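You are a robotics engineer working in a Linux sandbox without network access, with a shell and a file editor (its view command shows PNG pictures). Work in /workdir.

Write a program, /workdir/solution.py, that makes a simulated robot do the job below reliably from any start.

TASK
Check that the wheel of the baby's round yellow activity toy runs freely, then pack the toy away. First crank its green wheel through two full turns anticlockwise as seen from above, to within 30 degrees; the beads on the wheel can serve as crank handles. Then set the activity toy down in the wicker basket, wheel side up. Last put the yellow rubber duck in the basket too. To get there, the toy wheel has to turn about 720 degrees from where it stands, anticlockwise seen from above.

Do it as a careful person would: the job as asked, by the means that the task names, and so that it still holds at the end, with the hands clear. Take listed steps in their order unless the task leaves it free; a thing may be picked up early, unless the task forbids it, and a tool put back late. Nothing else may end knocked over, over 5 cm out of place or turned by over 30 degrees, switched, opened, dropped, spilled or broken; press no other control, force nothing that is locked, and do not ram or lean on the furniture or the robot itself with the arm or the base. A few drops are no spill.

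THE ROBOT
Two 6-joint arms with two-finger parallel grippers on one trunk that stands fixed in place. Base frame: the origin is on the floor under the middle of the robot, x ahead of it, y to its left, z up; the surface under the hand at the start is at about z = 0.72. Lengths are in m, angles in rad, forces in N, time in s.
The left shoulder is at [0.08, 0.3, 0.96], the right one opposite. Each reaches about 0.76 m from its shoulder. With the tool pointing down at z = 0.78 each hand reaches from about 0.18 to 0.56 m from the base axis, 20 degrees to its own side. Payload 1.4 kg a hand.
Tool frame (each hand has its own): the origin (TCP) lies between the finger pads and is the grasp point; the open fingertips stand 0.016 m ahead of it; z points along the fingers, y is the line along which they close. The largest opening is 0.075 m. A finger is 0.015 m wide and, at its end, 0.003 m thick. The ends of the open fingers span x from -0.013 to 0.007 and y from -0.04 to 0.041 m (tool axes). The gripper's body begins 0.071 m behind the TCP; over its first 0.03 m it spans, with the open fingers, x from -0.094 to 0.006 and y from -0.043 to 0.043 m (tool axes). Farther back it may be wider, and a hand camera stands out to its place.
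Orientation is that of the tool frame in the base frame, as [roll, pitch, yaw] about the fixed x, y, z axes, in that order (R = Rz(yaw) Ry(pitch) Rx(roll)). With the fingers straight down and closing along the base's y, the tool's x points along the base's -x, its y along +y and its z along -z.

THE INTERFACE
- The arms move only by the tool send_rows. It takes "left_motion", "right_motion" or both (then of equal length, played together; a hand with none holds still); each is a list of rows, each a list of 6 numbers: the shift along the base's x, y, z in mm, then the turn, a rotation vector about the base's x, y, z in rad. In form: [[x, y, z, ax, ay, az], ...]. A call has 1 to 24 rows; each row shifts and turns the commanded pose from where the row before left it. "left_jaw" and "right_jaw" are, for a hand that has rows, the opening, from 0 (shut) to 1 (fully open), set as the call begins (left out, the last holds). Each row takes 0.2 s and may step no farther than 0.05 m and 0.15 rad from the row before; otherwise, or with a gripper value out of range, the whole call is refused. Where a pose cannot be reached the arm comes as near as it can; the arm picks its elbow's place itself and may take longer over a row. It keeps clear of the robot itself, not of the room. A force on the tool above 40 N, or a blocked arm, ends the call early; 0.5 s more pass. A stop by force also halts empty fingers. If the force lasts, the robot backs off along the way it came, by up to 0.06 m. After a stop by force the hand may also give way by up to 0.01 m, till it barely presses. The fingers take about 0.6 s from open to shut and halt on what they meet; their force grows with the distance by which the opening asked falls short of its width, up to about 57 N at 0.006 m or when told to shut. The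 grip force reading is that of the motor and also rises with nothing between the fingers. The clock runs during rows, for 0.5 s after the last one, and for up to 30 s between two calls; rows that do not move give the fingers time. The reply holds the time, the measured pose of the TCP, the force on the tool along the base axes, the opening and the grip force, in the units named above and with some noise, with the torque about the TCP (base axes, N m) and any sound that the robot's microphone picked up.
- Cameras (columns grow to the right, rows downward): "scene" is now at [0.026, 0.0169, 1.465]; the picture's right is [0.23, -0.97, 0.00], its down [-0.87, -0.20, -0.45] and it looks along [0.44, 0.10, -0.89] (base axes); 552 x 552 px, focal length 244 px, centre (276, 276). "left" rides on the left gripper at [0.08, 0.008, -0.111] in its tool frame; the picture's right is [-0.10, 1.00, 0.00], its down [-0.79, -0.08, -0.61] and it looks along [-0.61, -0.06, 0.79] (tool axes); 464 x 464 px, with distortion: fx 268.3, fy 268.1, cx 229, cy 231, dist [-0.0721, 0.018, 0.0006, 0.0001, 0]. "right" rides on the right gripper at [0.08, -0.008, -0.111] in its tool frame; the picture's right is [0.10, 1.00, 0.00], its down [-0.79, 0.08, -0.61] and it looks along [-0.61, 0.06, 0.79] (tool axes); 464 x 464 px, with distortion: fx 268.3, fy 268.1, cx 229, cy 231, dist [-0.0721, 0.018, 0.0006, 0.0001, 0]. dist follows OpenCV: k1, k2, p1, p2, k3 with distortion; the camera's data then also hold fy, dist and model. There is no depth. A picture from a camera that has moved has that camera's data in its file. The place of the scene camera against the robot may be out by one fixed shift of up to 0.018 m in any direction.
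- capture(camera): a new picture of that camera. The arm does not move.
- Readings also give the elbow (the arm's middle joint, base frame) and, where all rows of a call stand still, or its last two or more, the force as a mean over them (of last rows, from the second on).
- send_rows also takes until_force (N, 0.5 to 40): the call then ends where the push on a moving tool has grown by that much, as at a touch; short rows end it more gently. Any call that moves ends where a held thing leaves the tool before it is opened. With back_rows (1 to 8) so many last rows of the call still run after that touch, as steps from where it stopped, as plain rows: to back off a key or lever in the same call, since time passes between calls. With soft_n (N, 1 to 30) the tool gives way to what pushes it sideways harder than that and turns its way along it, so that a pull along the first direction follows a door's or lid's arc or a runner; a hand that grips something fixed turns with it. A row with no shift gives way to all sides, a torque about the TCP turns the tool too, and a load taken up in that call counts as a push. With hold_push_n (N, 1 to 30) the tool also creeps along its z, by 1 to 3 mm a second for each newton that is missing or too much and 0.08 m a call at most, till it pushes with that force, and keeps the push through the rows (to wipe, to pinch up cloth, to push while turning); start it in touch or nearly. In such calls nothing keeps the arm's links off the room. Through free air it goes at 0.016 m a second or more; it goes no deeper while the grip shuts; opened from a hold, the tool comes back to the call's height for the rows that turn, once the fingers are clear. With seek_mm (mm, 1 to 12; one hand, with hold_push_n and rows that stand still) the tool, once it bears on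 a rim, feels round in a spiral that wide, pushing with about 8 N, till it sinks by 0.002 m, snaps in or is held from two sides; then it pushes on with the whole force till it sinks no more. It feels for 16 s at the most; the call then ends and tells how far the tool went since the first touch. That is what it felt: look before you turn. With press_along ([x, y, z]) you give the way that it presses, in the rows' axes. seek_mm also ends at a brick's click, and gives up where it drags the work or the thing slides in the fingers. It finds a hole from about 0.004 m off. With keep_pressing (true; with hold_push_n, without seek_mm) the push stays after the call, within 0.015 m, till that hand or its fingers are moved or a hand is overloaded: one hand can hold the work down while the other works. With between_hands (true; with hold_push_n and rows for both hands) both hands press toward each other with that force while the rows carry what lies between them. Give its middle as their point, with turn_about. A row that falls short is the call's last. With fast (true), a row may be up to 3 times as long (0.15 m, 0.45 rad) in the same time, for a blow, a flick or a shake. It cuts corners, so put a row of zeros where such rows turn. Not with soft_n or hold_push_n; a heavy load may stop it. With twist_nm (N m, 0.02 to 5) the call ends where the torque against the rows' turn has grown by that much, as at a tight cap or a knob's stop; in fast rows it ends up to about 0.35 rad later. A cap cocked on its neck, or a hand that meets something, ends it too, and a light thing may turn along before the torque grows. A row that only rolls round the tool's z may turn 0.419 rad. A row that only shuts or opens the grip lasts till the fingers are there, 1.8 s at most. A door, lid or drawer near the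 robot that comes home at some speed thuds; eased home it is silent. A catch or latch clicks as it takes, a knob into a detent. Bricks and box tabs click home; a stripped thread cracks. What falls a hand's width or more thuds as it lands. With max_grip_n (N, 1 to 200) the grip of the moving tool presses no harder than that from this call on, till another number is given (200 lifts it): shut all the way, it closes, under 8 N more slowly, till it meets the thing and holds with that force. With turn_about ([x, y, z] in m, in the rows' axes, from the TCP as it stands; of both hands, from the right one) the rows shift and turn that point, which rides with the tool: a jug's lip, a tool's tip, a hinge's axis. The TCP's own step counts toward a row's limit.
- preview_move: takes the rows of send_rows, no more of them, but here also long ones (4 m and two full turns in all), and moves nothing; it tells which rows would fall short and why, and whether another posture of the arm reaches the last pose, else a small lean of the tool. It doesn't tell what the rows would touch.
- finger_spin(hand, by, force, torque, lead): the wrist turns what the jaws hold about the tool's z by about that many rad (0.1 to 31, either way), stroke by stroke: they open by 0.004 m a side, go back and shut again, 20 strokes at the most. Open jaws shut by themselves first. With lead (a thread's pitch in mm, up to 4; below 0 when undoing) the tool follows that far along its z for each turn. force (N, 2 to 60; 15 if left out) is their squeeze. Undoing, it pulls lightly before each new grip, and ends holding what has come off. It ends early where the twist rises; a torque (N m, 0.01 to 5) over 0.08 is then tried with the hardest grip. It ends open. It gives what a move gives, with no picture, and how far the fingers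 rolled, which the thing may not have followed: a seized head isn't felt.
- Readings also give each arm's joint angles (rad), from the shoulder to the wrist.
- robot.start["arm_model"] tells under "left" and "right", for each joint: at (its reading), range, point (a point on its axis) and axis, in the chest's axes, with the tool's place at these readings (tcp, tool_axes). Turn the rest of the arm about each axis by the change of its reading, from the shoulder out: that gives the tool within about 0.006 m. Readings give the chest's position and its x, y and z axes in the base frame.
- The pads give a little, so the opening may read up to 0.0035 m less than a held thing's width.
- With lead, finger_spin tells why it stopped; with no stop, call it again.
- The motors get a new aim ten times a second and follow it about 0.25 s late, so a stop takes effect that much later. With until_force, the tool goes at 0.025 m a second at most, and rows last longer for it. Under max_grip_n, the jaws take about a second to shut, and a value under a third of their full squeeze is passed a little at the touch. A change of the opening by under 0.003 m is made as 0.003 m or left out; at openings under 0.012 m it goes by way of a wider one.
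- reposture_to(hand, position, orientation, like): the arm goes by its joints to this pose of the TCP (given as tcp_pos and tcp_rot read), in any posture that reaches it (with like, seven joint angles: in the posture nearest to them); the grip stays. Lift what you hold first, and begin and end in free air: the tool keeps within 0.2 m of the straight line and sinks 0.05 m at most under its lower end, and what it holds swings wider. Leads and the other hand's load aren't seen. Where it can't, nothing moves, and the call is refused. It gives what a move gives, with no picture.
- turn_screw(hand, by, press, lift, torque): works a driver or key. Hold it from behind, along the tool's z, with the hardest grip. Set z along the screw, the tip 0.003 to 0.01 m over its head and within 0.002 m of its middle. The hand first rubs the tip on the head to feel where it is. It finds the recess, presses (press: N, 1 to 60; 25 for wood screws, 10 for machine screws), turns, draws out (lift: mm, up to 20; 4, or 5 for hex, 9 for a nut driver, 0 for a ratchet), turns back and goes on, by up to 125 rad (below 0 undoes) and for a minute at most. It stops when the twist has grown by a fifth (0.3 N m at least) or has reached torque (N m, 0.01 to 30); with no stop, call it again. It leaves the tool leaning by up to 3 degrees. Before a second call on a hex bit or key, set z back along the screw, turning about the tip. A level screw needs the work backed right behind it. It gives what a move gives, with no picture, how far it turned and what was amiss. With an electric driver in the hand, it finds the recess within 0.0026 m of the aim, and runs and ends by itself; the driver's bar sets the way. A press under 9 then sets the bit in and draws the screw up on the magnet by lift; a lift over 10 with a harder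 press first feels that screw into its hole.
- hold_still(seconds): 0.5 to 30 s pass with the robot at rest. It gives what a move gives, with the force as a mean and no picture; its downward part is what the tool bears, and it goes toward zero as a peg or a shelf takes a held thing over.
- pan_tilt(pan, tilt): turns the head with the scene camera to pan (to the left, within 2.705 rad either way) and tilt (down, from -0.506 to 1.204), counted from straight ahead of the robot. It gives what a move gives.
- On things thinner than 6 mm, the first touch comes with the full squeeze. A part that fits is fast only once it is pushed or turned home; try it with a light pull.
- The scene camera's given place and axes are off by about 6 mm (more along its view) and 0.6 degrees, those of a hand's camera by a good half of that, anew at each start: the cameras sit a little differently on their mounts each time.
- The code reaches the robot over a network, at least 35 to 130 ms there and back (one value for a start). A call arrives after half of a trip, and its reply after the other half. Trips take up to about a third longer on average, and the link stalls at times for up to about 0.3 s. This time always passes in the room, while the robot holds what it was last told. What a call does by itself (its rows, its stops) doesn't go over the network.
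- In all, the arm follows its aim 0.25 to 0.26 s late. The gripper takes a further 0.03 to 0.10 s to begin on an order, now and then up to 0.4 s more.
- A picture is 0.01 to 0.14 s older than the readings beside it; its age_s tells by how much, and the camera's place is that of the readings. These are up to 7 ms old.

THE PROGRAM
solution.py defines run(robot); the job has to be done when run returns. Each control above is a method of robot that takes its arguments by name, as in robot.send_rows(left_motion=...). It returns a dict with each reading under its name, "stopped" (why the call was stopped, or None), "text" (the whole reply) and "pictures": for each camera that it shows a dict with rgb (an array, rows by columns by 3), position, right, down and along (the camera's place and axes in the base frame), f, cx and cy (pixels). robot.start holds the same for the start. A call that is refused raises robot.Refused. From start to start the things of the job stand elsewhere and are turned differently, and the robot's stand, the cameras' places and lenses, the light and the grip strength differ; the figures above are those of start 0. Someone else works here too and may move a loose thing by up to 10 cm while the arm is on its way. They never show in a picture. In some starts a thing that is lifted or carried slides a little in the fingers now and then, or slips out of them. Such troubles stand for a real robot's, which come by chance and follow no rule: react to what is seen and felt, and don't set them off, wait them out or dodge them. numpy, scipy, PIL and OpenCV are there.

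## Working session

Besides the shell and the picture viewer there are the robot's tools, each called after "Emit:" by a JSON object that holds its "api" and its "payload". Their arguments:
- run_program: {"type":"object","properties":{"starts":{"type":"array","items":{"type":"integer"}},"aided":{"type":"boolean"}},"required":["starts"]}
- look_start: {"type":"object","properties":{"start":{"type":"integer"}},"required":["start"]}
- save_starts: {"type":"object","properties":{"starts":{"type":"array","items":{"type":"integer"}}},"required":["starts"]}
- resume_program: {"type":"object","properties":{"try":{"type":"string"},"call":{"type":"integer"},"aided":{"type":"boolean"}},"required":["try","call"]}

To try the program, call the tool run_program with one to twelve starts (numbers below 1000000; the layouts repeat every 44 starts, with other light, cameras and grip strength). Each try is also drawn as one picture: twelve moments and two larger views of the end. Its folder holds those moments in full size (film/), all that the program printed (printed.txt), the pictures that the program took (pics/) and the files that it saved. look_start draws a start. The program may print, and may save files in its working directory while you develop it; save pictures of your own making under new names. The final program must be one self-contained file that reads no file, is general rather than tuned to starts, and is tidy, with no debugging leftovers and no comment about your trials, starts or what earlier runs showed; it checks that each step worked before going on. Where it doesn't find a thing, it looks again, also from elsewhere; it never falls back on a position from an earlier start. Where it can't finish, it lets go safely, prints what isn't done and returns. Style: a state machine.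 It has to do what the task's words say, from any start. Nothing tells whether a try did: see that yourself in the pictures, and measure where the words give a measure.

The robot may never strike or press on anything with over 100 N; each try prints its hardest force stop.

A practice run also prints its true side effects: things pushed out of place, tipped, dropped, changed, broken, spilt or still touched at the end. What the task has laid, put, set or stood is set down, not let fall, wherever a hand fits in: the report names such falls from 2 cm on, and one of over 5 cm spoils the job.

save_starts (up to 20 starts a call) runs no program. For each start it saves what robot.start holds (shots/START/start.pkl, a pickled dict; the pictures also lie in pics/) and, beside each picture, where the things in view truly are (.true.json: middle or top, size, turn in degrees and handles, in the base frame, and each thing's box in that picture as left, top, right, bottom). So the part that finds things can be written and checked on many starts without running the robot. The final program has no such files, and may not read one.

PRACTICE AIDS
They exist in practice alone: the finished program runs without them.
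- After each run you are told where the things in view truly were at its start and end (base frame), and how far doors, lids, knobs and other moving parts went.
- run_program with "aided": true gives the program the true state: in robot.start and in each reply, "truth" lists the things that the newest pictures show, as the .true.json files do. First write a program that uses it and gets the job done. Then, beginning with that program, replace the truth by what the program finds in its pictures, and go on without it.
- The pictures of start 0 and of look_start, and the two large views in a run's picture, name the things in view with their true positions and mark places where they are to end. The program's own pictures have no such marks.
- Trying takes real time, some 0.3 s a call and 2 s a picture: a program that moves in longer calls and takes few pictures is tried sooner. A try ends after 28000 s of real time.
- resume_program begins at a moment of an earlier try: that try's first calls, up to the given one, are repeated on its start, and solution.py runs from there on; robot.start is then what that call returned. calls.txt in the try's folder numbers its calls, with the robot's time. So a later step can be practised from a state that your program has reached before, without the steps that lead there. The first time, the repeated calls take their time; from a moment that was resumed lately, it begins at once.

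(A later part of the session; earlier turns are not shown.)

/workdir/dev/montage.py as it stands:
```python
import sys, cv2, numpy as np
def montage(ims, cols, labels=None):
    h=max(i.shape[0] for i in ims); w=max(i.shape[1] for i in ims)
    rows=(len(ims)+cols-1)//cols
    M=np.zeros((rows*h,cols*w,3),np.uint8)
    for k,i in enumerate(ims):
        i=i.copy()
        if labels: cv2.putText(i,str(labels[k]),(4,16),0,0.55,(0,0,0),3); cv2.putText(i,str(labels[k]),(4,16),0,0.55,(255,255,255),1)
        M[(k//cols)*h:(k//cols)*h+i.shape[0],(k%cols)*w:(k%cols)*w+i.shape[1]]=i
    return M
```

View /workdir/view/m0.png

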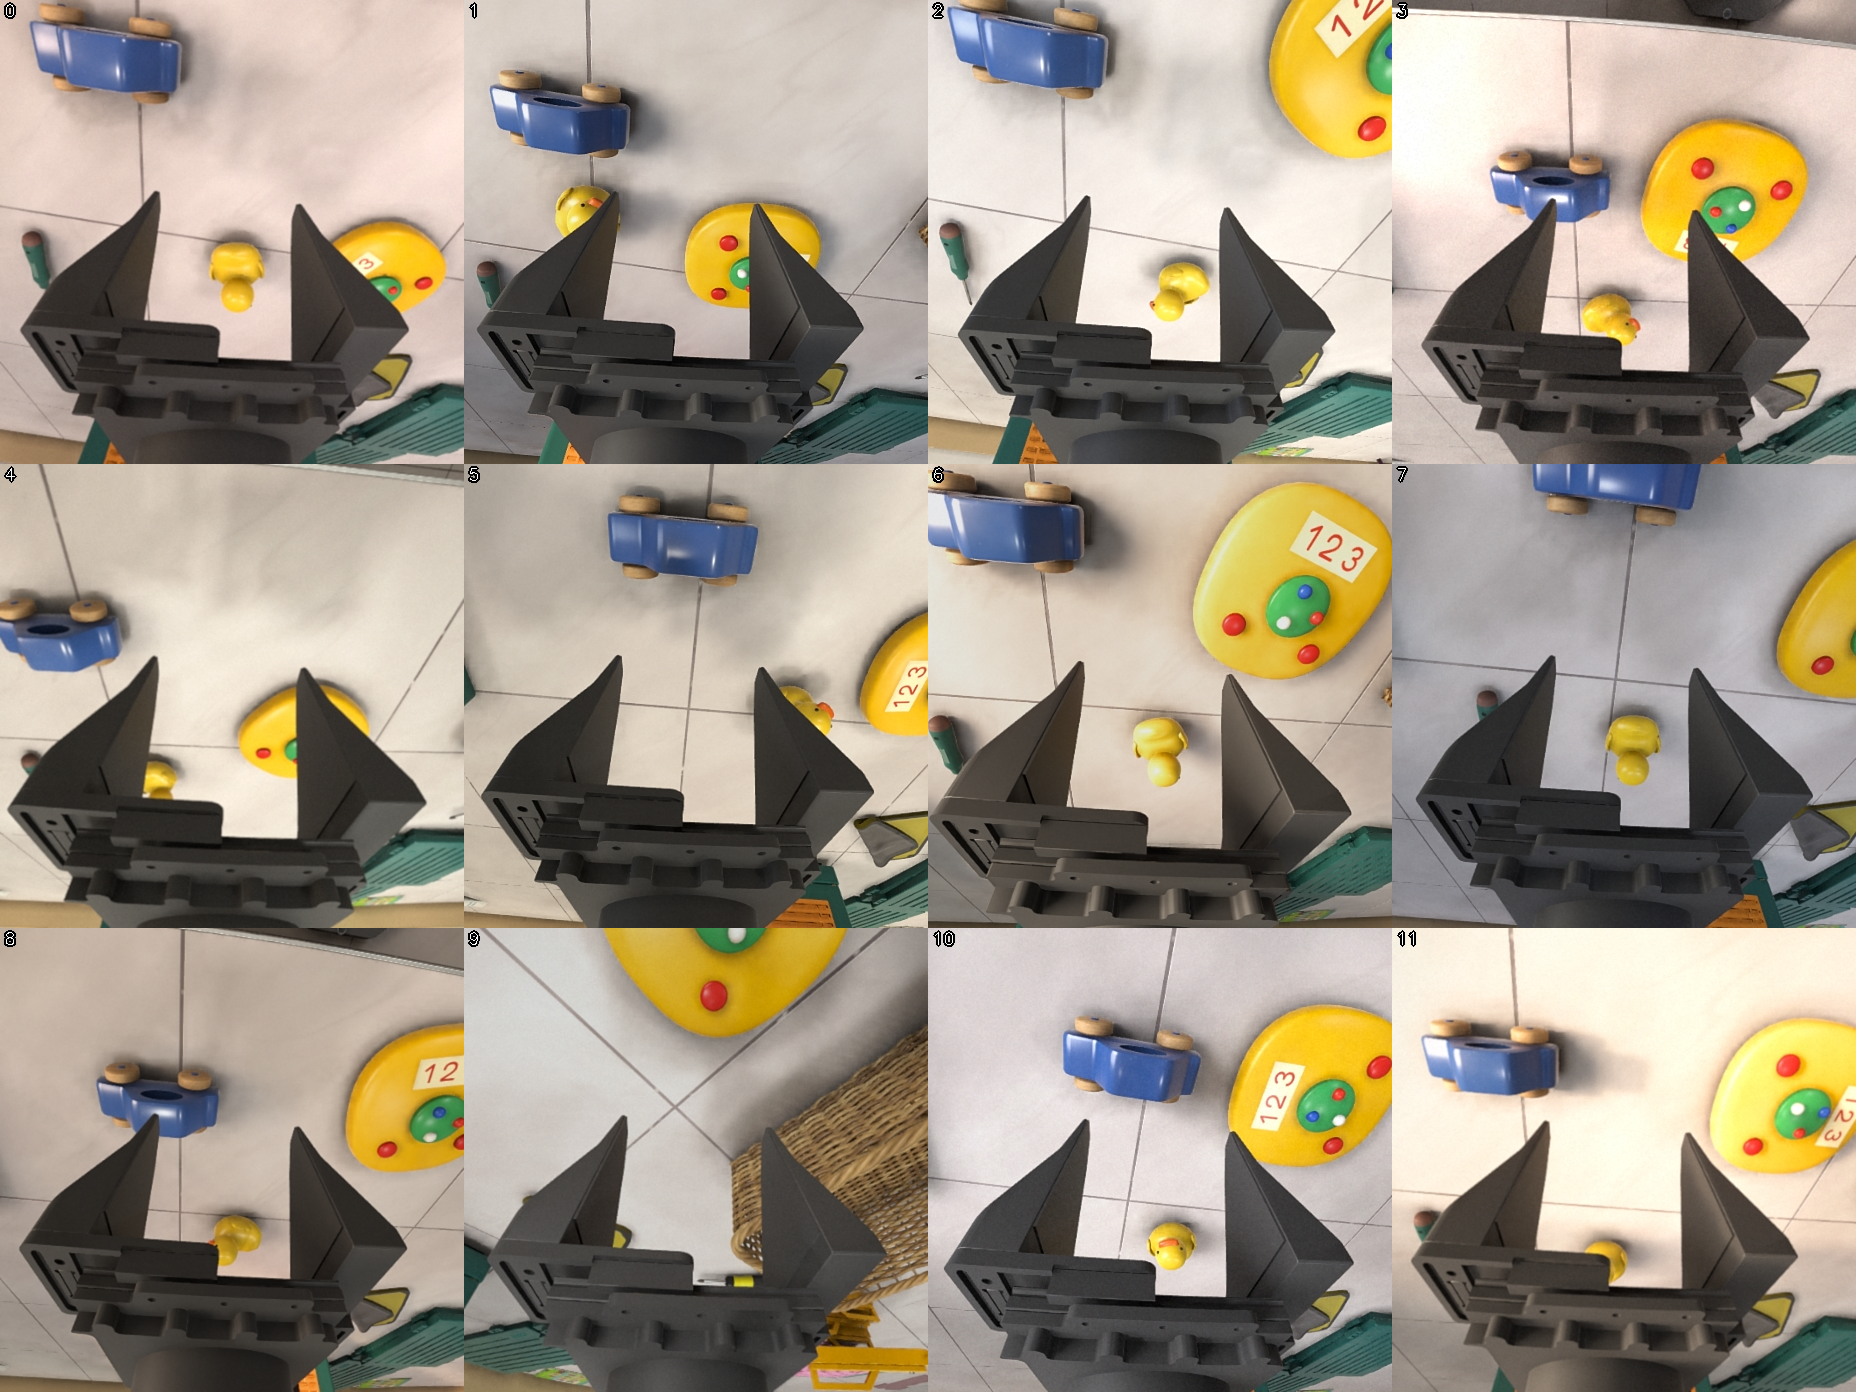

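```bash
cd /workdir; cat > dev/ranges.py <<'E'
import json,pickle,sys,os
for i in sorted(int(x) for x in os.listdir('shots')):
    T={}
    for c in ['scene','left','right']:
        for t in json.load(open(f'shots/{i}/pics/000_{c}.true.json'))['things']:
            T[t['name']+('_top' if 'top' in t else '')]=t
    d=pickle.load(open(f'shots/{i}/start.pkl','rb'))
    def s(n):
        t=T.get(n)
        return '-' if t is None else f"{t.get('centre',t.get('top'))} {t.get('yaw','')} {t.get('size','')}"
    P=d['pictures']
    print(i,'toy',s('baby activity toy'),'wheel',s('toy wheel'),T.get('toy wheel',{}).get('now'),'\n   duck',s('rubber duck'),'basket',s('wicker basket'),'car',s('toy car'),'\n   ',d['left_tcp_pos'],d['right_tcp_pos'],d['head pan, tilt'],P['scene']['position'],P['scene']['f'],P['right']['f'], sorted(set(T)-{'baby activity toy','toy wheel','rubber duck','wicker basket','wicker basket_top','toy car','screwdriver','left toy key','right toy key'}))
E
python3 dev/ranges.py
python3 -c "
import sys; sys.path.insert(0,'dev')
from montage import *
ims=[cv2.imread(f'shots/{i}/pics/000_scene.png') for i in range(20)]
cv2.imwrite('view/m1.png',montage([i[60:430] for i in ims[9:20]],3,list(range(9,20))))
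"
```

```text
0 toy [0.561, -0.079, 0.736] 154.0 [0.175, 0.175, 0.033] wheel [0.562, -0.077, 0.759]   0.0 
   duck [0.572, -0.269, 0.758] 16.0 [0.086, 0.068, 0.075] basket [0.361, 0.223, 0.785] 10.0 [0.36, 0.25, 0.13] car [0.35, -0.42, 0.751] -90.0 [0.125, 0.062, 0.062] 
    [0.3971, 0.3002, 0.8846] [0.3982, -0.2991, 0.8862] [0.23, 1.098] [0.026  0.0169 1.465 ] 244.1 268.3 ['loose right pink cabinet door']
1 toy [0.549, -0.19, 0.736] 6.0 [0.175, 0.175, 0.033] wheel [0.549, -0.192, 0.759]   0.0 
   duck [0.504, -0.396, 0.758] 144.0 [0.086, 0.068, 0.075] basket [0.435, 0.203, 0.785] 66.0 [0.36, 0.25, 0.13] car [0.4, -0.42, 0.751] -90.0 [0.125, 0.062, 0.062] 
    [0.3971, 0.298, 0.8849] [0.3978, -0.2978, 0.8845] [0.058, 1.002] [0.0362 0.0048 1.4725] 275.3 268.3 []
2 toy [0.291, -0.134, 0.736] 154.0 [0.175, 0.175, 0.033] wheel [0.292, -0.132, 0.759]   0.0 
   duck [0.608, -0.23, 0.758] -52.0 [0.086, 0.068, 0.075] basket [0.382, 0.208, 0.785] -144.0 [0.36, 0.25, 0.13] car [0.35, -0.42, 0.751] -90.0 [0.125, 0.062, 0.062] 
    [0.394, 0.3003, 0.8918] [0.3961, -0.2974, 0.8841] [0.162, 0.988] [0.0364 0.0135 1.4737] 208.8 268.3 ['loose right pink cabinet door']
3 toy [0.461, -0.182, 0.736] -101.0 [0.175, 0.175, 0.033] wheel [0.459, -0.182, 0.759]   0.0 
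   duck [0.656, -0.298, 0.758] 116.0 [0.086, 0.068, 0.075] basket [0.443, 0.291, 0.785] -3.0 [0.36, 0.25, 0.13] car [0.45, -0.37, 0.751] -90.0 [0.125, 0.062, 0.062] 
    [0.398, 0.2993, 0.8847] [0.3989, -0.2996, 0.886] [0.236, 0.908] [0.0413 0.0211 1.4807] 281.0 268.3 []
4 toy [0.604, -0.178, 0.736] -37.0 [0.175, 0.175, 0.033] wheel [0.603, -0.18, 0.759]   0.0 
   duck [0.716, -0.399, 0.758] 37.0 [0.086, 0.068, 0.075] basket [0.474, 0.214, 0.785] -180.0 [0.36, 0.25, 0.13] car [0.45, -0.47, 0.751] -90.0 [0.125, 0.062, 0.062] 
    [0.3936, 0.3018, 0.8882] [0.3945, -0.299, 0.8843] [0.005, 1.051] [3.2300e-02 5.0000e-04 1.4687e+00] 207.8 268.3 ['right pink door handle screw', 'right pink door pivot pin', 'right teal door pivot pin']
5 toy [0.46, -0.005, 0.736] -173.0 [0.175, 0.175, 0.033] wheel [0.46, -0.003, 0.759]   0.0 
   duck [0.522, -0.175, 0.758] 139.0 [0.086, 0.068, 0.075] basket [0.428, 0.356, 0.785] 167.0 [0.36, 0.25, 0.13] car [0.35, -0.32, 0.751] -90.0 [0.125, 0.062, 0.062] 
    [0.3971, 0.2991, 0.8849] [0.3982, -0.3024, 0.8855] [0.386, 1.131] [0.0199 0.0267 1.4627] 223.5 268.3 ['left pink door handle screw', 'left pink door pivot pin', 'left teal door handle screw']
6 toy [0.382, -0.165, 0.736] 76.0 [0.175, 0.175, 0.033] wheel [0.384, -0.165, 0.759]   0.0 
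   duck [0.586, -0.264, 0.758] 21.0 [0.086, 0.068, 0.075] basket [0.414, 0.199, 0.785] -98.0 [0.36, 0.25, 0.13] car [0.35, -0.42, 0.751] -90.0 [0.125, 0.062, 0.062] 
    [0.3972, 0.3007, 0.8848] [0.3974, -0.2974, 0.8842] [0.154, 1.021] [0.0338 0.0124 1.471 ] 260.0 268.3 ['loose right pink cabinet door']
7 toy [0.392, -0.043, 0.736] -5.0 [0.175, 0.175, 0.033] wheel [0.392, -0.045, 0.759]   0.0 
   duck [0.58, -0.268, 0.758] 2.0 [0.086, 0.068, 0.075] basket [0.388, 0.225, 0.785] -178.0 [0.36, 0.25, 0.13] car [0.3, -0.32, 0.751] -90.0 [0.125, 0.062, 0.062] 
    [0.395, 0.2999, 0.8921] [0.398, -0.3002, 0.8845] [0.265, 1.107] [0.0248 0.0193 1.4644] 226.3 268.3 ['left pink door pivot pin', 'left teal door handle screw', 'left teal door pivot pin']
8 toy [0.427, -0.075, 0.736] 104.0 [0.175, 0.175, 0.033] wheel [0.429, -0.075, 0.759]   0.0 
   duck [0.667, -0.264, 0.758] -102.0 [0.086, 0.068, 0.075] basket [0.482, 0.285, 0.785] 0.0 [0.36, 0.25, 0.13] car [0.45, -0.37, 0.751] -90.0 [0.125, 0.062, 0.062] 
    [0.3985, 0.2977, 0.886] [0.3974, -0.303, 0.8846] [0.22, 0.944] [0.039  0.019  1.4775] 279.4 268.3 []
9 toy [0.285, -0.282, 0.736] 134.0 [0.175, 0.175, 0.033] wheel [0.286, -0.281, 0.759]   0.0 
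   duck [0.172, -0.528, 0.758] -112.0 [0.086, 0.068, 0.075] basket [0.494, -0.062, 0.785] -44.0 [0.36, 0.25, 0.13] car [0.021, -0.474, 0.751] -135.0 [0.125, 0.062, 0.062] 
    [0.3975, 0.3002, 0.8853] [0.3976, -0.302, 0.8847] [-0.44, 1.028] [ 0.0266 -0.0341  1.4704] 231.1 268.3 ['microfibre cloth']
10 toy [0.404, -0.125, 0.736] -177.0 [0.175, 0.175, 0.033] wheel [0.404, -0.123, 0.759]   0.0 
   duck [0.654, -0.227, 0.758] -158.0 [0.086, 0.068, 0.075] basket [0.411, 0.3, 0.785] 149.0 [0.36, 0.25, 0.13] car [0.4, -0.32, 0.751] -90.0 [0.125, 0.062, 0.062] 
    [0.3971, 0.2998, 0.8855] [0.3982, -0.2992, 0.8847] [0.26, 1.121] [0.0237 0.0186 1.4634] 218.5 268.3 []
11 toy [0.415, -0.103, 0.736] 0.0 [0.175, 0.175, 0.033] wheel [0.415, -0.105, 0.759]   0.0 
   duck [0.692, -0.289, 0.758] -158.0 [0.086, 0.068, 0.075] basket [0.408, 0.239, 0.785] -14.0 [0.36, 0.25, 0.13] car [0.4, -0.42, 0.751] -90.0 [0.125, 0.062, 0.062] 
    [0.3967, 0.303, 0.8846] [0.3993, -0.3006, 0.8854] [0.239, 1.169] [0.0197 0.016  1.46  ] 239.9 268.3 []
12 toy [0.49, -0.044, 0.736] -101.0 [0.175, 0.175, 0.033] wheel [0.488, -0.044, 0.759]   0.0 
   duck [0.595, -0.313, 0.758] 82.0 [0.086, 0.068, 0.075] basket [0.363, 0.252, 0.785] -19.0 [0.36, 0.25, 0.13] car [0.3, -0.37, 0.751] -90.0 [0.125, 0.062, 0.062] 
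    [0.2466, 0.3134, 0.8773] [0.2482, -0.3134, 0.8789] [0.218, 1.049] [0.0305 0.017  1.4687] 269.4 268.3 []
13 toy [0.43, -0.177, 0.736] 46.0 [0.175, 0.175, 0.033] wheel [0.431, -0.178, 0.759]   0.0 
   duck [0.693, -0.262, 0.758] -151.0 [0.086, 0.068, 0.075] basket [0.406, 0.168, 0.785] 4.0 [0.36, 0.25, 0.13] car [0.4, -0.42, 0.751] -90.0 [0.125, 0.062, 0.062] 
    [0.3988, 0.3018, 0.8848] [0.3978, -0.3025, 0.8859] [0.215, 1.114] [0.025  0.0155 1.4638] 233.8 268.3 []
14 toy [0.281, -0.276, 0.736] 88.0 [0.175, 0.175, 0.033] wheel [0.283, -0.277, 0.759]   0.0 
   duck - basket [0.49, -0.037, 0.785] 145.0 [0.36, 0.25, 0.13] car [0.021, -0.474, 0.751] -135.0 [0.125, 0.062, 0.062] 
    [0.3981, 0.2976, 0.8854] [0.3971, -0.2998, 0.8845] [-0.396, 1.115] [ 0.0209 -0.028   1.4638] 276.8 268.3 ['microfibre cloth']
15 toy [0.494, -0.074, 0.736] 179.0 [0.175, 0.175, 0.033] wheel [0.494, -0.072, 0.759]   0.0 
   duck [0.489, -0.336, 0.758] 139.0 [0.086, 0.068, 0.075] basket [0.435, 0.271, 0.785] -174.0 [0.36, 0.25, 0.13] car [0.35, -0.37, 0.751] -90.0 [0.125, 0.062, 0.062] 
    [0.3984, 0.3022, 0.8845] [0.3967, -0.2994, 0.8856] [0.117, 0.944] [0.0404 0.0102 1.4775] 241.1 268.3 []
16 toy [0.356, -0.152, 0.736] -129.0 [0.175, 0.175, 0.033] wheel [0.354, -0.151, 0.759]   0.0 
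   duck [0.561, -0.212, 0.758] 28.0 [0.086, 0.068, 0.075] basket [0.464, 0.229, 0.785] -85.0 [0.36, 0.25, 0.13] car [0.35, -0.42, 0.751] -90.0 [0.125, 0.062, 0.062] 
    [0.3986, 0.2993, 0.885] [0.3964, -0.2998, 0.8843] [0.113, 1.189] [0.0193 0.0074 1.4588] 256.7 268.3 ['loose right pink cabinet door']
17 toy [0.411, 0.02, 0.736] 92.0 [0.175, 0.175, 0.033] wheel [0.413, 0.02, 0.759]   0.0 
   duck [0.452, -0.166, 0.758] -122.0 [0.086, 0.068, 0.075] basket [0.444, 0.272, 0.785] 173.0 [0.36, 0.25, 0.13] car [0.35, -0.37, 0.751] -90.0 [0.125, 0.062, 0.062] 
    [0.395, 0.2997, 0.885] [0.3971, -0.3005, 0.8854] [0.3, 1.159] [0.0195 0.0203 1.4607] 239.5 268.3 []
18 toy [0.264, -0.134, 0.736] 32.0 [0.175, 0.175, 0.033] wheel [0.265, -0.136, 0.759]   0.0 
   duck [0.559, -0.3, 0.758] 73.0 [0.086, 0.068, 0.075] basket [0.433, 0.2, 0.785] -80.0 [0.36, 0.25, 0.13] car [0.3, -0.42, 0.751] -90.0 [0.125, 0.062, 0.062] 
    [0.3974, 0.299, 0.885] [0.3964, -0.2976, 0.8845] [0.133, 1.129] [0.0246 0.0094 1.4627] 244.9 268.3 ['loose left teal cabinet door', 'loose right pink cabinet door']
19 toy [0.388, -0.058, 0.736] 71.0 [0.175, 0.175, 0.033] wheel [0.39, -0.059, 0.759]   0.0 
   duck [0.678, -0.233, 0.758] -167.0 [0.086, 0.068, 0.075] basket [0.451, 0.269, 0.785] 10.0 [0.36, 0.25, 0.13] car [0.4, -0.32, 0.751] -90.0 [0.125, 0.062, 0.062] 
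    [0.3948, 0.2982, 0.8848] [0.3967, -0.3028, 0.8856] [0.297, 1.026] [0.0308 0.0234 1.4705] 281.6 268.3 []
```

View /workdir/view/m1.png

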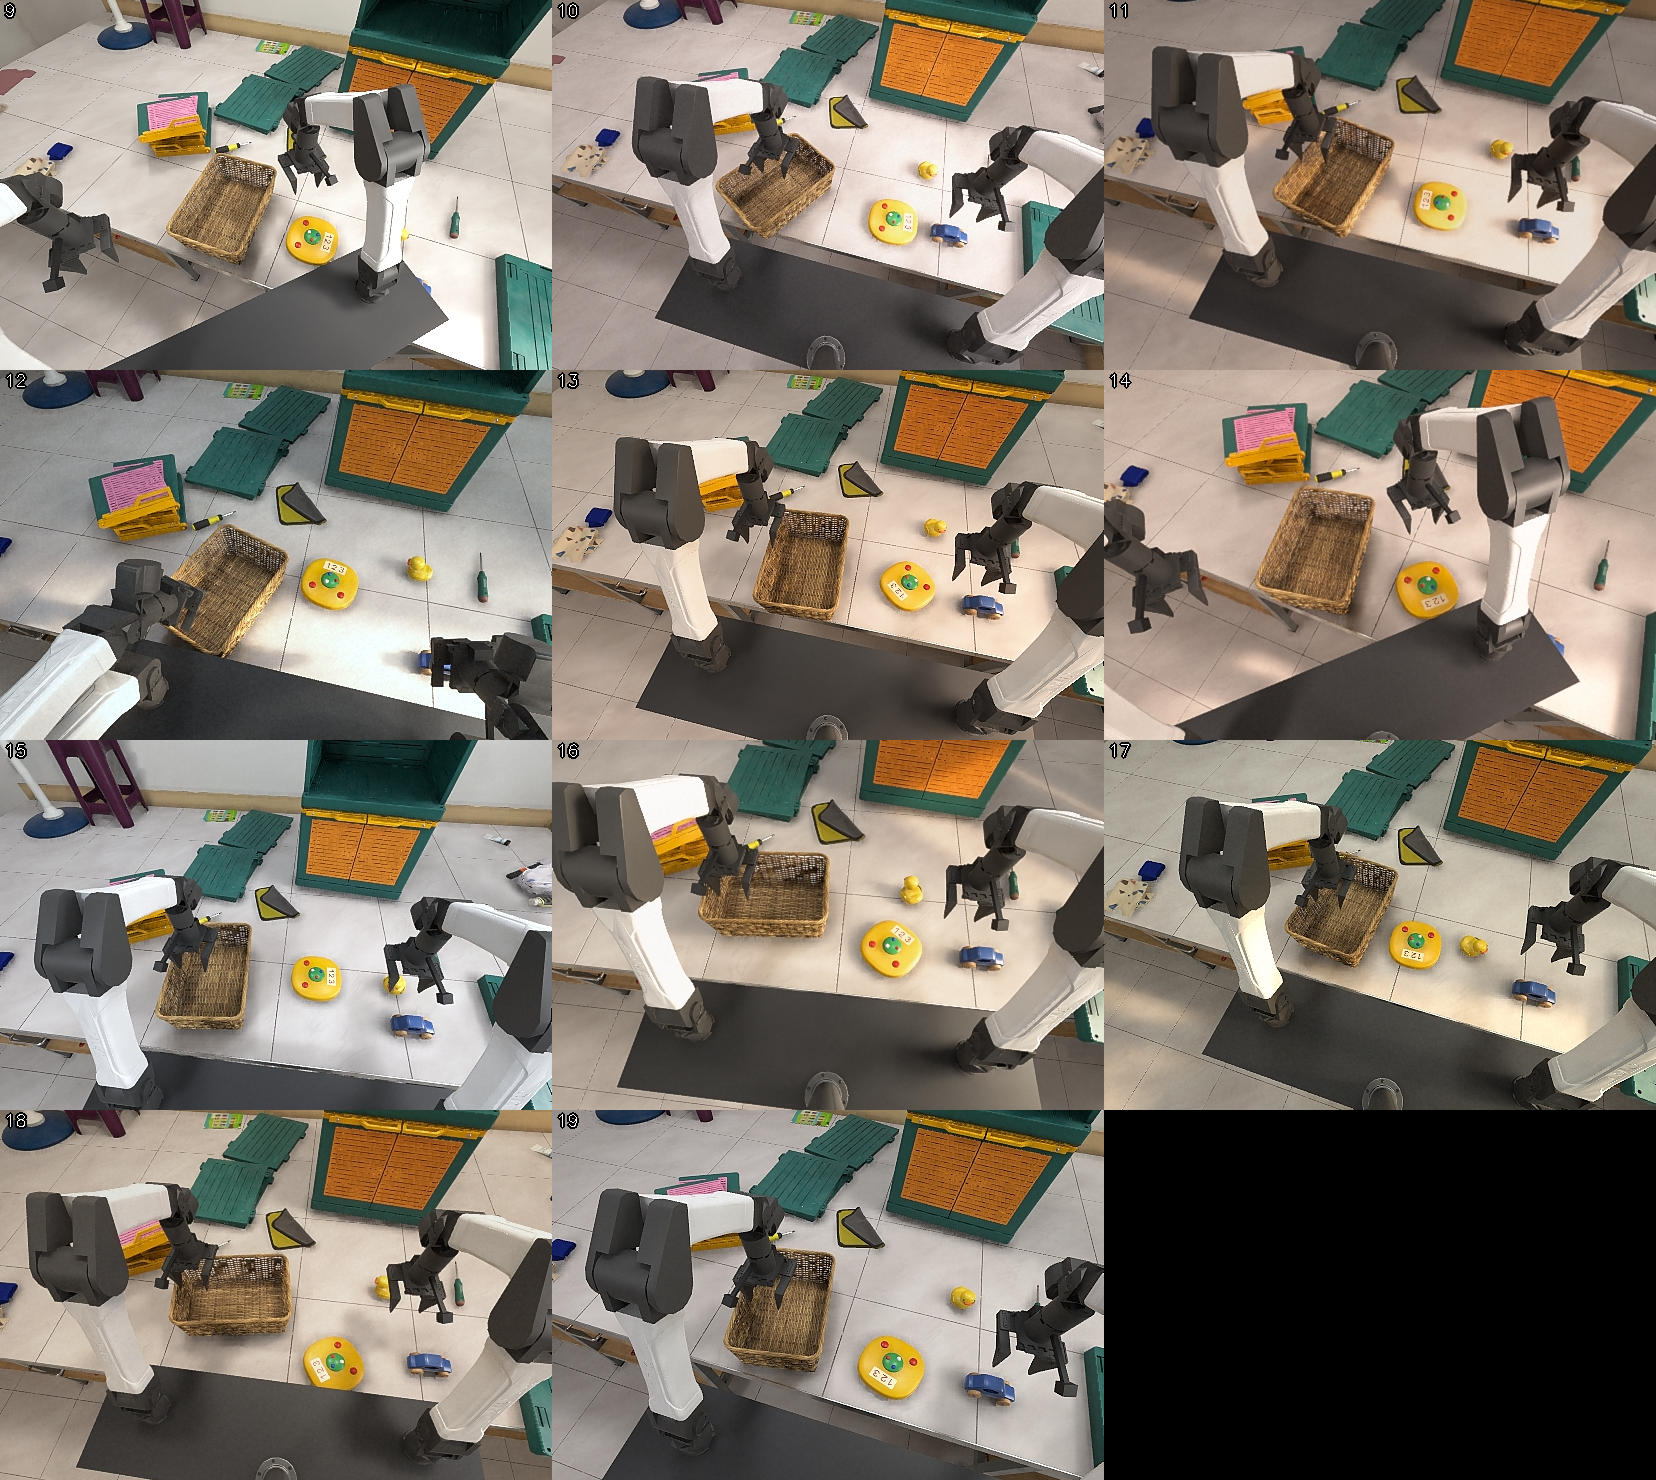

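```bash
cd /workdir; cat > dev/kin.py <<'E'
import numpy as np, pickle
from scipy.spatial.transform import Rotation as Rot
def fk(m,q):
    R=np.eye(3); t=np.zeros(3)
    for a,p,q0,qi in zip(m['axis'],m['point'],m['at'],q):
        a=np.array(a); 
        if not a.any(): continue
        Ri=Rot.from_rotvec(a/np.linalg.norm(a)*(qi-q0)).as_matrix(); p=np.array(p)
        t=t+R@(p-Ri@p); R=R@Ri
    return R@np.array(m['tcp'])+t+[0,0,0.9598], R@np.array(m['tool_axes']).T
if __name__=='__main__':
    np.set_printoptions(precision=4,suppress=True)
    for s in (0,12,9):
        d=pickle.load(open(f'shots/{s}/start.pkl','rb'))
        for h in ('left','right'):
            m=d['arm_model'][h]; P=np.array(m['point'])
            print(s,h,m['at'],d[h+'_tcp_pos'],d[h+'_tcp_rot'],d['chest position'])
            print('  L',np.linalg.norm(P[3]-P[1]),np.linalg.norm(P[4]-P[3]))
            q=[0,0.5,0,1.6,np.pi/2-1.6+0.5+0.6,np.pi/2,0]
            p,R=fk(m,q); print('  ',p,R.ravel())
            print('  ',np.array(m['tool_axes']).ravel(), Rot.from_euler('xyz',d[h+'_tcp_rot']).as_matrix().ravel())
    d=pickle.load(open(f'shots/12/start.pkl','rb')); print(d['arm_model'])
E
python3 dev/kin.py
python3 -c "
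import sys; sys.path.insert(0,'dev')
from montage import *
a=cv2.imread('shots/6/pics/000_right.png')[0:232,232:464]; b=cv2.imread('shots/3/pics/000_right.png')[80:312,232:464]
c=cv2.imread('shots/12/pics/000_right.png'); d=cv2.imread('shots/12/pics/000_left.png')
cv2.imwrite('view/m0.png',montage([cv2.resize(x,(696,696),interpolation=cv2.INTER_CUBIC) for x in (a,b,c,d)],2))
"
```

```text
0 left [0.00209, 0.46618, 0.0, 1.62926, 1.04458, 1.57586, -0.00471] [0.3971, 0.3002, 0.8846] [3.136, 0.002, 3.135] [-0.0, -0.0001, 0.9598]
  L 0.263946282413676 0.252308501640353
   [0.3974 0.3001 0.8807] [-0.9996  0.     -0.029  -0.      1.      0.      0.029   0.     -0.9996]
   [-1.      0.0068 -0.0017  0.0068  1.      0.0051  0.0018  0.0051 -1.    ] [-1.      0.0066  0.002   0.0066  1.      0.0056 -0.002   0.0056 -1.    ]
0 right [0.00576, 0.46408, 0.0, 1.62577, 1.04598, 1.57708, -0.00454] [0.3982, -0.2991, 0.8862] [-3.135, 0.005, -3.131] [-0.0, -0.0001, 0.9598]
  L 0.2640358687754374 0.2522666446441146
   [ 0.3974 -0.3     0.8807] [-0.9995 -0.     -0.0292 -0.      1.     -0.      0.0292  0.     -0.9996]
   [-0.9999 -0.0103 -0.0057 -0.0103  0.9999 -0.0063  0.0058 -0.0063 -1.    ] [-0.9999 -0.0106  0.0051 -0.0106  0.9999 -0.0065 -0.005  -0.0066 -1.    ]
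12 left [0.00384, -0.895, 0.0, 2.85466, 0.47857, 1.58092, -0.28187] [0.2466, 0.3134, 0.8773] [2.901, 0.668, 2.775] [-0.0, 0.0001, 0.9602]
  L 0.2639974431694368 0.25227473119597216
   [0.3974 0.3    0.8807] [-0.9996  0.     -0.0292  0.      1.      0.      0.0291 -0.     -0.9996]
   [-0.7333  0.281  -0.6192  0.2096  0.9597  0.1873  0.6468  0.0076 -0.7626] [-0.7329  0.2103  0.647   0.2814  0.9596  0.0068 -0.6194  0.1871 -0.7624]
12 right [0.00628, -0.89239, 0.0, 2.85117, 0.47421, 1.58424, -0.28344] [0.2482, -0.3134, 0.8789] [-2.894, 0.672, -2.77] [-0.0, 0.0001, 0.9602]
  L 0.2639851889784728 0.2522624427060041
   [ 0.3973 -0.3     0.8806] [-0.9996  0.0001 -0.0293  0.      1.      0.      0.0293 -0.     -0.9995]
   [-0.7297 -0.2842 -0.6219 -0.2099  0.9587 -0.1918  0.6507 -0.0094 -0.7592] [-0.7292 -0.2099  0.6514 -0.2842  0.9587 -0.0092 -0.6226 -0.1918 -0.7587]
9 left [-0.00384, 0.46583, 0.0, 1.62682, 1.04545, 1.56364, -0.00524] [0.3975, 0.3002, 0.8853] [-3.135, 0.004, 3.14] [-0.0001, 0.0001, 0.9602]
  L 0.26403584983861567 0.25223820091334304
   [0.3973 0.3    0.8807] [-0.9996 -0.     -0.0292 -0.      1.     -0.0001  0.0292 -0.0001 -0.9996]
   [-1.      0.0014 -0.0035  0.0014  1.     -0.0072  0.0035 -0.0072 -1.    ] [-1.      0.0016  0.004   0.0016  1.     -0.0066 -0.004  -0.0066 -1.    ]
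9 right [-0.00367, 0.46618, 0.0, 1.62996, 1.04231, 1.57481, -0.00506] [0.3976, -0.302, 0.8847] [-3.138, 0.003, -3.14] [-0.0001, 0.0001, 0.9602]
  L 0.26394668022159323 0.2522694194705335
   [ 0.3974 -0.3     0.8807] [-0.9996 -0.0001 -0.029  -0.0001  1.      0.      0.029   0.     -0.9996]
   [-1.     -0.0015 -0.0033 -0.0015  1.     -0.004   0.0033 -0.004  -1.    ] [-1.     -0.0016  0.003  -0.0016  1.     -0.0036 -0.003  -0.0036 -1.    ]
{'left': {'at': [0.00384, -0.895, 0.0, 2.85466, 0.47857, 1.58092, -0.28187], 'range': [[-2.58309, 3.01942], [-1.53589, 2.05949], [0.0, 0.0], [0.03491, 3.05433], [-1.53589, 1.53589], [0.03491, 3.10669], [-2.05949, 2.05949]], 'point': [[0.06, 0.3, -0.0409], [0.08, 0.2999, 0.0], [0.08, 0.2999, 0.0], [-0.126, 0.3007, 0.1651], [0.1235, 0.2997, 0.1278], [0.2015, 0.2994, 0.0969], [0.1942, 0.2998, 0.0444]], 'axis': [[0.0, 0.0, -1.0], [0.0039, 1.0, 0.0], [0.0, 0.0, 0.0], [0.0039, 1.0, 0.0], [0.0039, 1.0, 0.0], [0.7626, -0.003, 0.6468], [-0.6468, -0.0076, 0.7626]], 'slides': [False, False, False, False, False, False, False], 'tcp': [0.2467, 0.3132, -0.0827], 'tool_axes': [[-0.7333, 0.281, -0.6192], [0.2096, 0.9597, 0.1873], [0.6468, 0.0076, -0.7626]]}, 'right': {'at': [0.00628, -0.89239, 0.0, 2.85117, 0.47421, 1.58424, -0.28344], 'range': [[-2.58309, 3.01942], [-1.53589, 2.05949], [0.0, 0.0], [0.03491, 3.05433], [-1.53589, 1.53589], [0.03491, 3.10669], [-2.05949, 2.05949]], 'point': [[0.06, -0.3, -0.0409], [0.08, -0.2999, 0.0], [0.08, -0.2999, 0.0], [-0.1255, -0.3011, 0.1657], [0.124, -0.2996, 0.1285], [0.2021, -0.2991, 0.098], [0.1951, -0.2996, 0.0455]], 'axis': [[0.0, 0.0, 1.0], [-0.0062, 1.0, 0.0], [0.0, 0.0, 0.0], [-0.0062, 1.0, 0.0], [-0.0062, 1.0, 0.0], [-0.7593, -0.0047, -0.6507], [0.6507, -0.0094, -0.7592]], 'slides': [False, False, False,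 False, False, False, False], 'tcp': [0.2482, -0.3134, -0.0813], 'tool_axes': [[-0.7297, -0.2842, -0.6219], [-0.2099, 0.9587, -0.1918], [0.6507, -0.0094, -0.7592]]}}
```

View /workdir/view/m0.png

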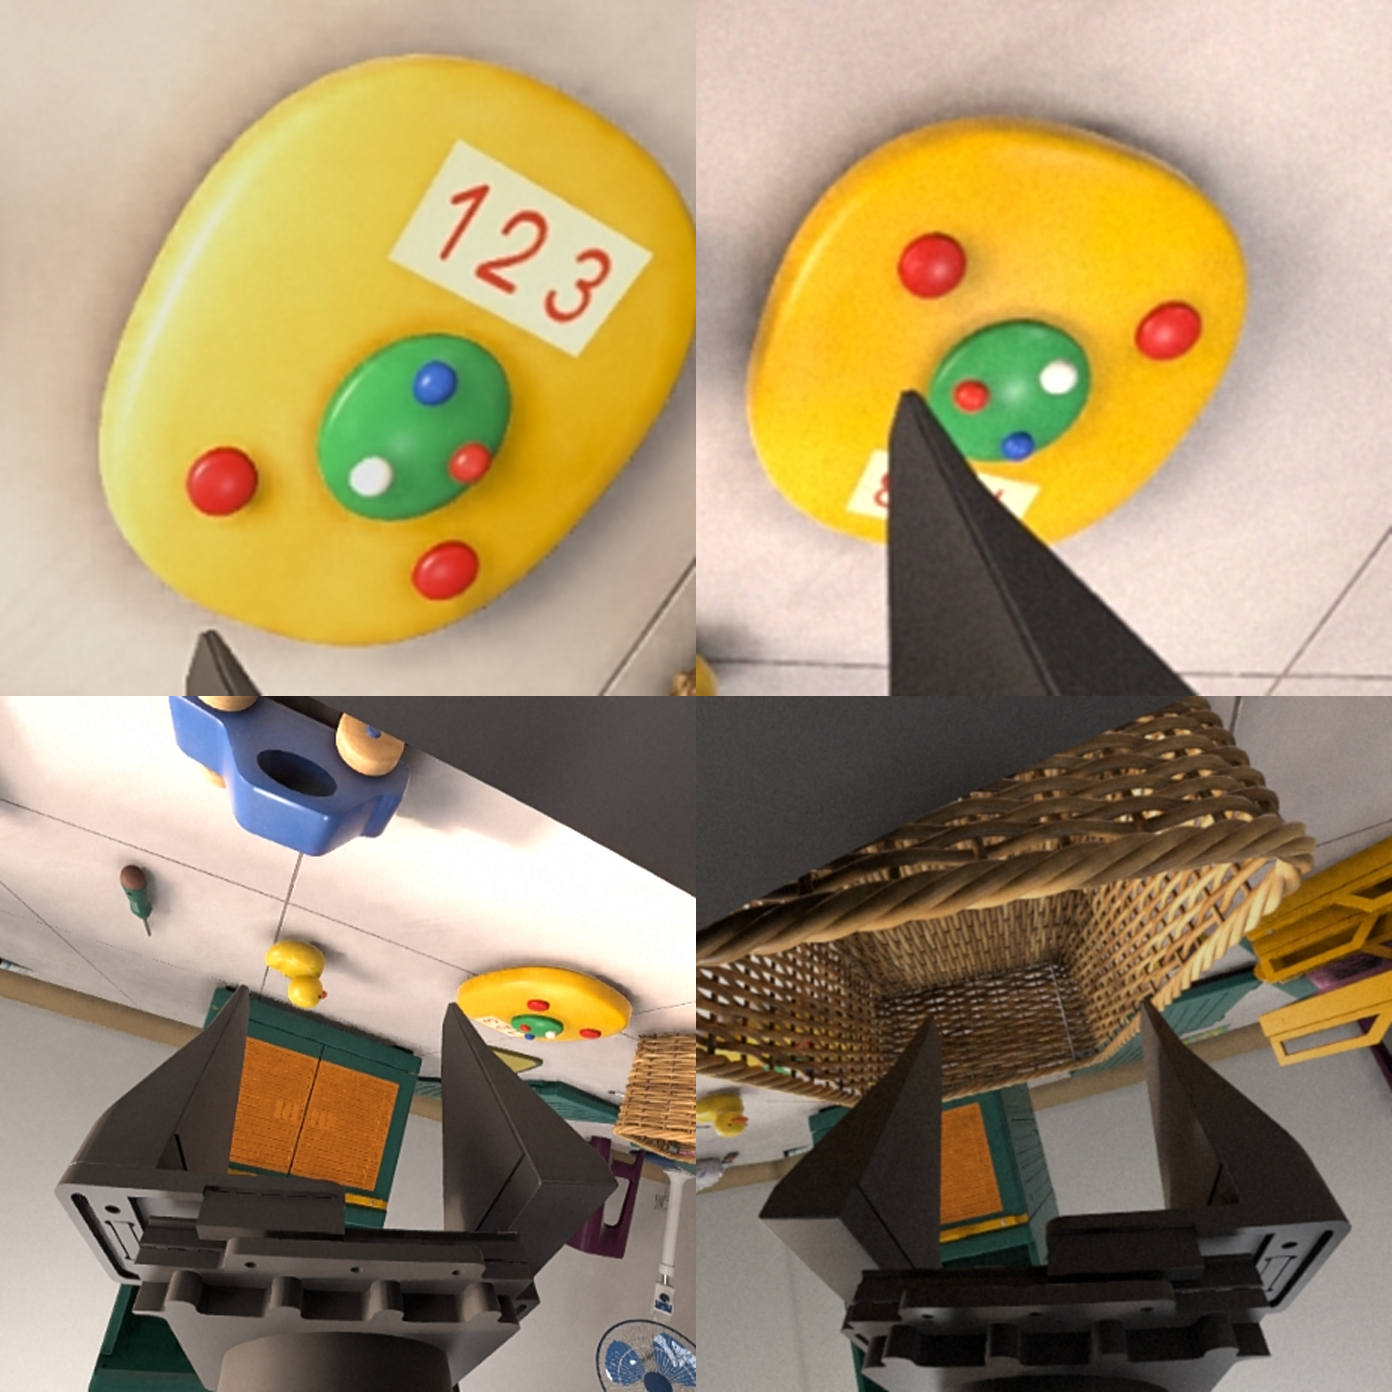

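```bash
cd /workdir; cat > dev/explib.py <<'E'
import numpy as np, pickle, cv2
from scipy.spatial.transform import Rotation as Rot
np.set_printoptions(precision=4,suppress=True,linewidth=160)
DOWN=np.diag([-1.,1.,-1.])
def Rz(a): return Rot.from_rotvec([0,0,a]).as_matrix()
def Ry(a): return Rot.from_rotvec([0,a,0]).as_matrix()
def tool(yaw,pitch=0): return Rz(yaw)@Ry(-pitch)@DOWN
class X:
    def __init__(s,robot):
        s.r=robot; s.last=robot.start; s.log=[('start',{},robot.start)]; s.truth={}
        s.cmd={h:s.pose(h) for h in ('left','right')}; s.note(robot.start)
    def note(s,r):
        for t in r.get('truth',[]) or []:
            if 'top' not in t: s.truth[t['name']]=t
    def pose(s,h): return np.array(s.last[h+'_tcp_pos']),Rot.from_euler('xyz',s.last[h+'_tcp_rot']).as_matrix()
    def call(s,name,tag='',**k):
        r=getattr(s.r,name)(**k); s.log.append((name+':'+tag,k,r)); s.note(r)
        if 'left_tcp_pos' in r: s.last=r
        return r
    def move(s,h,p,R,step=0.03,rstep=0.1,still=0,tag='',**k):
        p0,R0=s.cmd[h]; d=np.array(p)-p0; w=Rot.from_matrix(R@R0.T).as_rotvec()
        n=max(1,int(np.ceil(max(np.linalg.norm(d)/step,np.linalg.norm(w)/rstep))))
        rows=[list(d/n*1000)+list(w/n)]*n+[[0]*6]*still
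        if 'jaw' in k: k[h+'_jaw']=k.pop('jaw')
        for i in range(0,len(rows),24):
            r=s.call('send_rows',tag,**{h+'_motion':[[float(x) for x in row] for row in rows[i:i+24]]},**k)
            if r['stopped']: break
        s.cmd[h]=(np.array(p,float),R)
        pm,Rm=s.pose(h)
        print(tag,'t',r['time_s'],'cmd',np.array(p),'err mm',(pm-p)*1000,'rot',np.degrees(Rot.from_matrix(Rm@R.T).as_rotvec()).round(2),'F',r[h+'_ft_force'],'gap',r[h+'_finger_gap'],r[h+'_finger_force'],r['stopped'],list(r.get('pictures',{})))
        return r
    def save(s): pickle.dump(s.log,open('log.pkl','wb'))
E
cat > dev/e1.py <<'E'
def run(robot):
    x=X(robot)
    try:
        w=np.array(x.truth['toy wheel']['centre']); h='right'
        print(w)
        az=np.arctan2(w[1]+0.3,w[0]-0.06)
        r=x.move(h,[w[0],w[1],0.88],tool(az),tag='above'); print(r['text']); print(r.keys())
        for z in (0.85,0.81):
            for dy in (0,-0.8,-1.6,0,0.8,1.6):
                x.move(h,[w[0],w[1],z],tool(az+dy),tag=f'z{z} y{dy}')
                if 'right' not in x.last.get('pictures',{}): r=x.call('capture',camera='right')
        print(r['text'])
        x.move(h,[w[0],w[1],0.81],tool(az),tag='back')
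        x.call('capture',camera='scene')
    finally: x.save()
E
cat dev/explib.py dev/e1.py > solution.py
```

```text
(no output)
```

Emit:
{"api": "run_program", "payload": {"starts": [6], "aided": true}}

```text
start 6: the program ran to its end; ended at 37 s after 27 calls; force stops 0; side effects: none; picture: runs/002_start6/film.png
truly, at the start (base frame, m): toy wheel middle [0.384, -0.165, 0.759], turned to 0.0 degrees (shut 0.0, open 180.0); baby activity toy middle [0.382, -0.165, 0.736], turned 76.0 degrees; wicker basket top [0.414, 0.199, 0.728], turned -98.0 degrees; rubber duck middle [0.586, -0.264, 0.758], turned 21.0 degrees; wicker basket middle [0.414, 0.199, 0.785], turned -98.0 degrees; left toy key middle [0.408, -0.218, 0.754], slid to -0.0 (shut 0.0, open 0.003); toy car middle [0.35, -0.42, 0.751], turned -90.0 degrees; right toy key middle [0.43, -0.131, 0.754], slid to -0.0 (shut 0.0, open 0.003); screwdriver middle [0.718, 0.351, 0.733], turned 42.0 degrees; screwdriver middle [0.68, -0.568, 0.731], turned 84.0 degrees; loose right pink cabinet door middle [0.692, 0.627, 0.855], turned 132.0 degrees
truly, at the end (base frame, m): toy wheel middle [0.384, -0.165, 0.759], turned to 0.0 degrees (shut 0.0, open 180.0); baby activity toy middle [0.382, -0.165, 0.736], turned 76.0 degrees; wicker basket top [0.414, 0.199, 0.728], turned -98.0 degrees; rubber duck middle [0.586, -0.264, 0.758], turned 21.0 degrees; wicker basket middle [0.414, 0.199, 0.785], turned -98.0 degrees; right toy key middle [0.43, -0.131, 0.754], slid to -0.0 (shut 0.0, open 0.003); left toy key middle [0.408, -0.218, 0.754], slid to -0.0 (shut 0.0, open 0.003); toy car middle [0.35, -0.42, 0.751], turned -90.0 degrees; screwdriver middle [0.718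, 0.351, 0.733], turned 42.0 degrees; loose right pink cabinet door middle [0.692, 0.627, 0.855], turned 132.0 degrees
truly, parts that move: toy wheel turns from 0 (shut) to 180 (open) degrees: 0 at the start, 0 to 0 on the way, 0 at the end; left toy key slides from 0 (shut) to 3 (open) mm: -0 at the start, -0 to -0 on the way, -0 at the end; right toy key slides from 0 (shut) to 3 (open) mm: -0 at the start, -0 to -0 on the way, -0 at the end; left pink door pivot pin slides from 0 (shut) to 8 (open) mm: -0 at the start, -0 to -0 on the way, -0 at the end
1
right_joint angles: [0.391, 0.518, 0.0, 1.564, 1.058, 1.566, 0.002]
right_elbow: [0.199, -0.2421, 1.1891]
right joints allow a turn about the tool's z of: [2.094, -2.094]
chest position: [-0.0, -0.0001, 0.9599]
chest axes: [[1.0, 0.0, 0.0], [0.0, 1.0, 0.0], [0.0, 0.0, 1.0]]
head pan, tilt: [0.154, 1.021]
dict_keys(['stopped', 'text', 'time_s', 'left_tcp_pos', 'left_tcp_rot', 'left_ft_force', 'left_wrist_torque', 'left_finger_gap', 'left_finger_force', 'left_joint angles', 'left_elbow', 'right_tcp_pos', 'right_tcp_rot', 'right_ft_force', 'right_wrist_torque', 'right_finger_gap', 'right_finger_force', 'right_joint angles', 'right_elbow', "right joints allow a turn about the tool's z of", 'chest position', 'chest axes', 'head pan, tilt', 'truth', 'pictures'])
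z0.85 y0 t 2.5 cmd [ 0.384 -0.165  0.85 ] err mm [1.7 1.2 5. ] rot [ 0.35 -0.6  -0.13] F [-0.2, -0.5, 2.2] gap 0.075 0.1 None []
z0.85 y-0.8 t 4.8 cmd [ 0.384 -0.165  0.85 ] err mm [-1.1  1.9 -2.8] rot [-0.15  0.62  0.32] F [7.2, 3.1, -1.2] gap 0.075 0.1 None []
z0.85 y-1.6 t 7.2 cmd [ 0.384 -0.165  0.85 ] err mm [-1.3  1.8 -3. ] rot [-0.15  0.71  0.44] F [4.8, 1.8, -0.1] gap 0.075 0.0 None []
z0.85 y0 t 11.0 cmd [ 0.384 -0.165  0.85 ] err mm [-0.8 -1.   1.6] rot [-0.03 -0.01 -0.53] F [-4.2, -1.2, -0.8] gap 0.075 0.0 None []
z0.85 y0.8 t 13.4 cmd [ 0.384 -0.165  0.85 ] err mm [-0.4 -0.7 -2.1] rot [-0.35  0.67 -0.59] F [4.0, 1.2, -0.1] gap 0.075 0.0 None []
z0.85 y1.6 t 15.8 cmd [ 0.384 -0.165  0.85 ] err mm [ 0.  -0.8 -1.8] rot [-0.25  0.55 -0.41] F [3.7, 1.6, 0.4] gap 0.075 0.0 None []
z0.81 y0 t 19.6 cmd [ 0.384 -0.165  0.81 ] err mm [-1.6  0.3  3.3] rot [0.04 0.14 0.39] F [-3.1, -1.3, 1.4] gap 0.075 0.1 None []
z0.81 y-0.8 t 21.8 cmd [ 0.384 -0.165  0.81 ] err mm [-1.1  1.5 -3.4] rot [-0.1   0.73  0.38] F [2.8, 2.0, -0.4] gap 0.075 0.0 None []
z0.81 y-1.6 t 24.2 cmd [ 0.384 -0.165  0.81 ] err mm [-1.7  1.7 -2.7] rot [-0.18  0.77  0.55] F [4.0, 1.3, -1.5] gap 0.075 0.1 None []
z0.81 y0 t 28.0 cmd [ 0.384 -0.165  0.81 ] err mm [ 0.2 -1.3  2.4] rot [ 0.19 -0.23 -0.41] F [-0.5, 0.1, 0.0] gap 0.075 0.0 None []
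z0.81 y0.8 t 30.5 cmd [ 0.384 -0.165  0.81 ] err mm [-0.3 -0.5 -3.4] rot [-0.29  0.65 -0.76] F [5.2, 2.2, -1.6] gap 0.075 0.0 None []
z0.81 y1.6 t 32.7 cmd [ 0.384 -0.165  0.81 ] err mm [ 0.  -0.8 -2.6] rot [-0.4   0.61 -0.47] F [3.7, 1.5, -2.0] gap 0.075 0.0 None []
taken
back t 36.5 cmd [ 0.384 -0.165  0.81 ] err mm [-1.3  1.3  2. ] rot [ 0.14 -0.25  0.28] F [0.4, 0.9, 1.0] gap 0.075 0.0 None []
```

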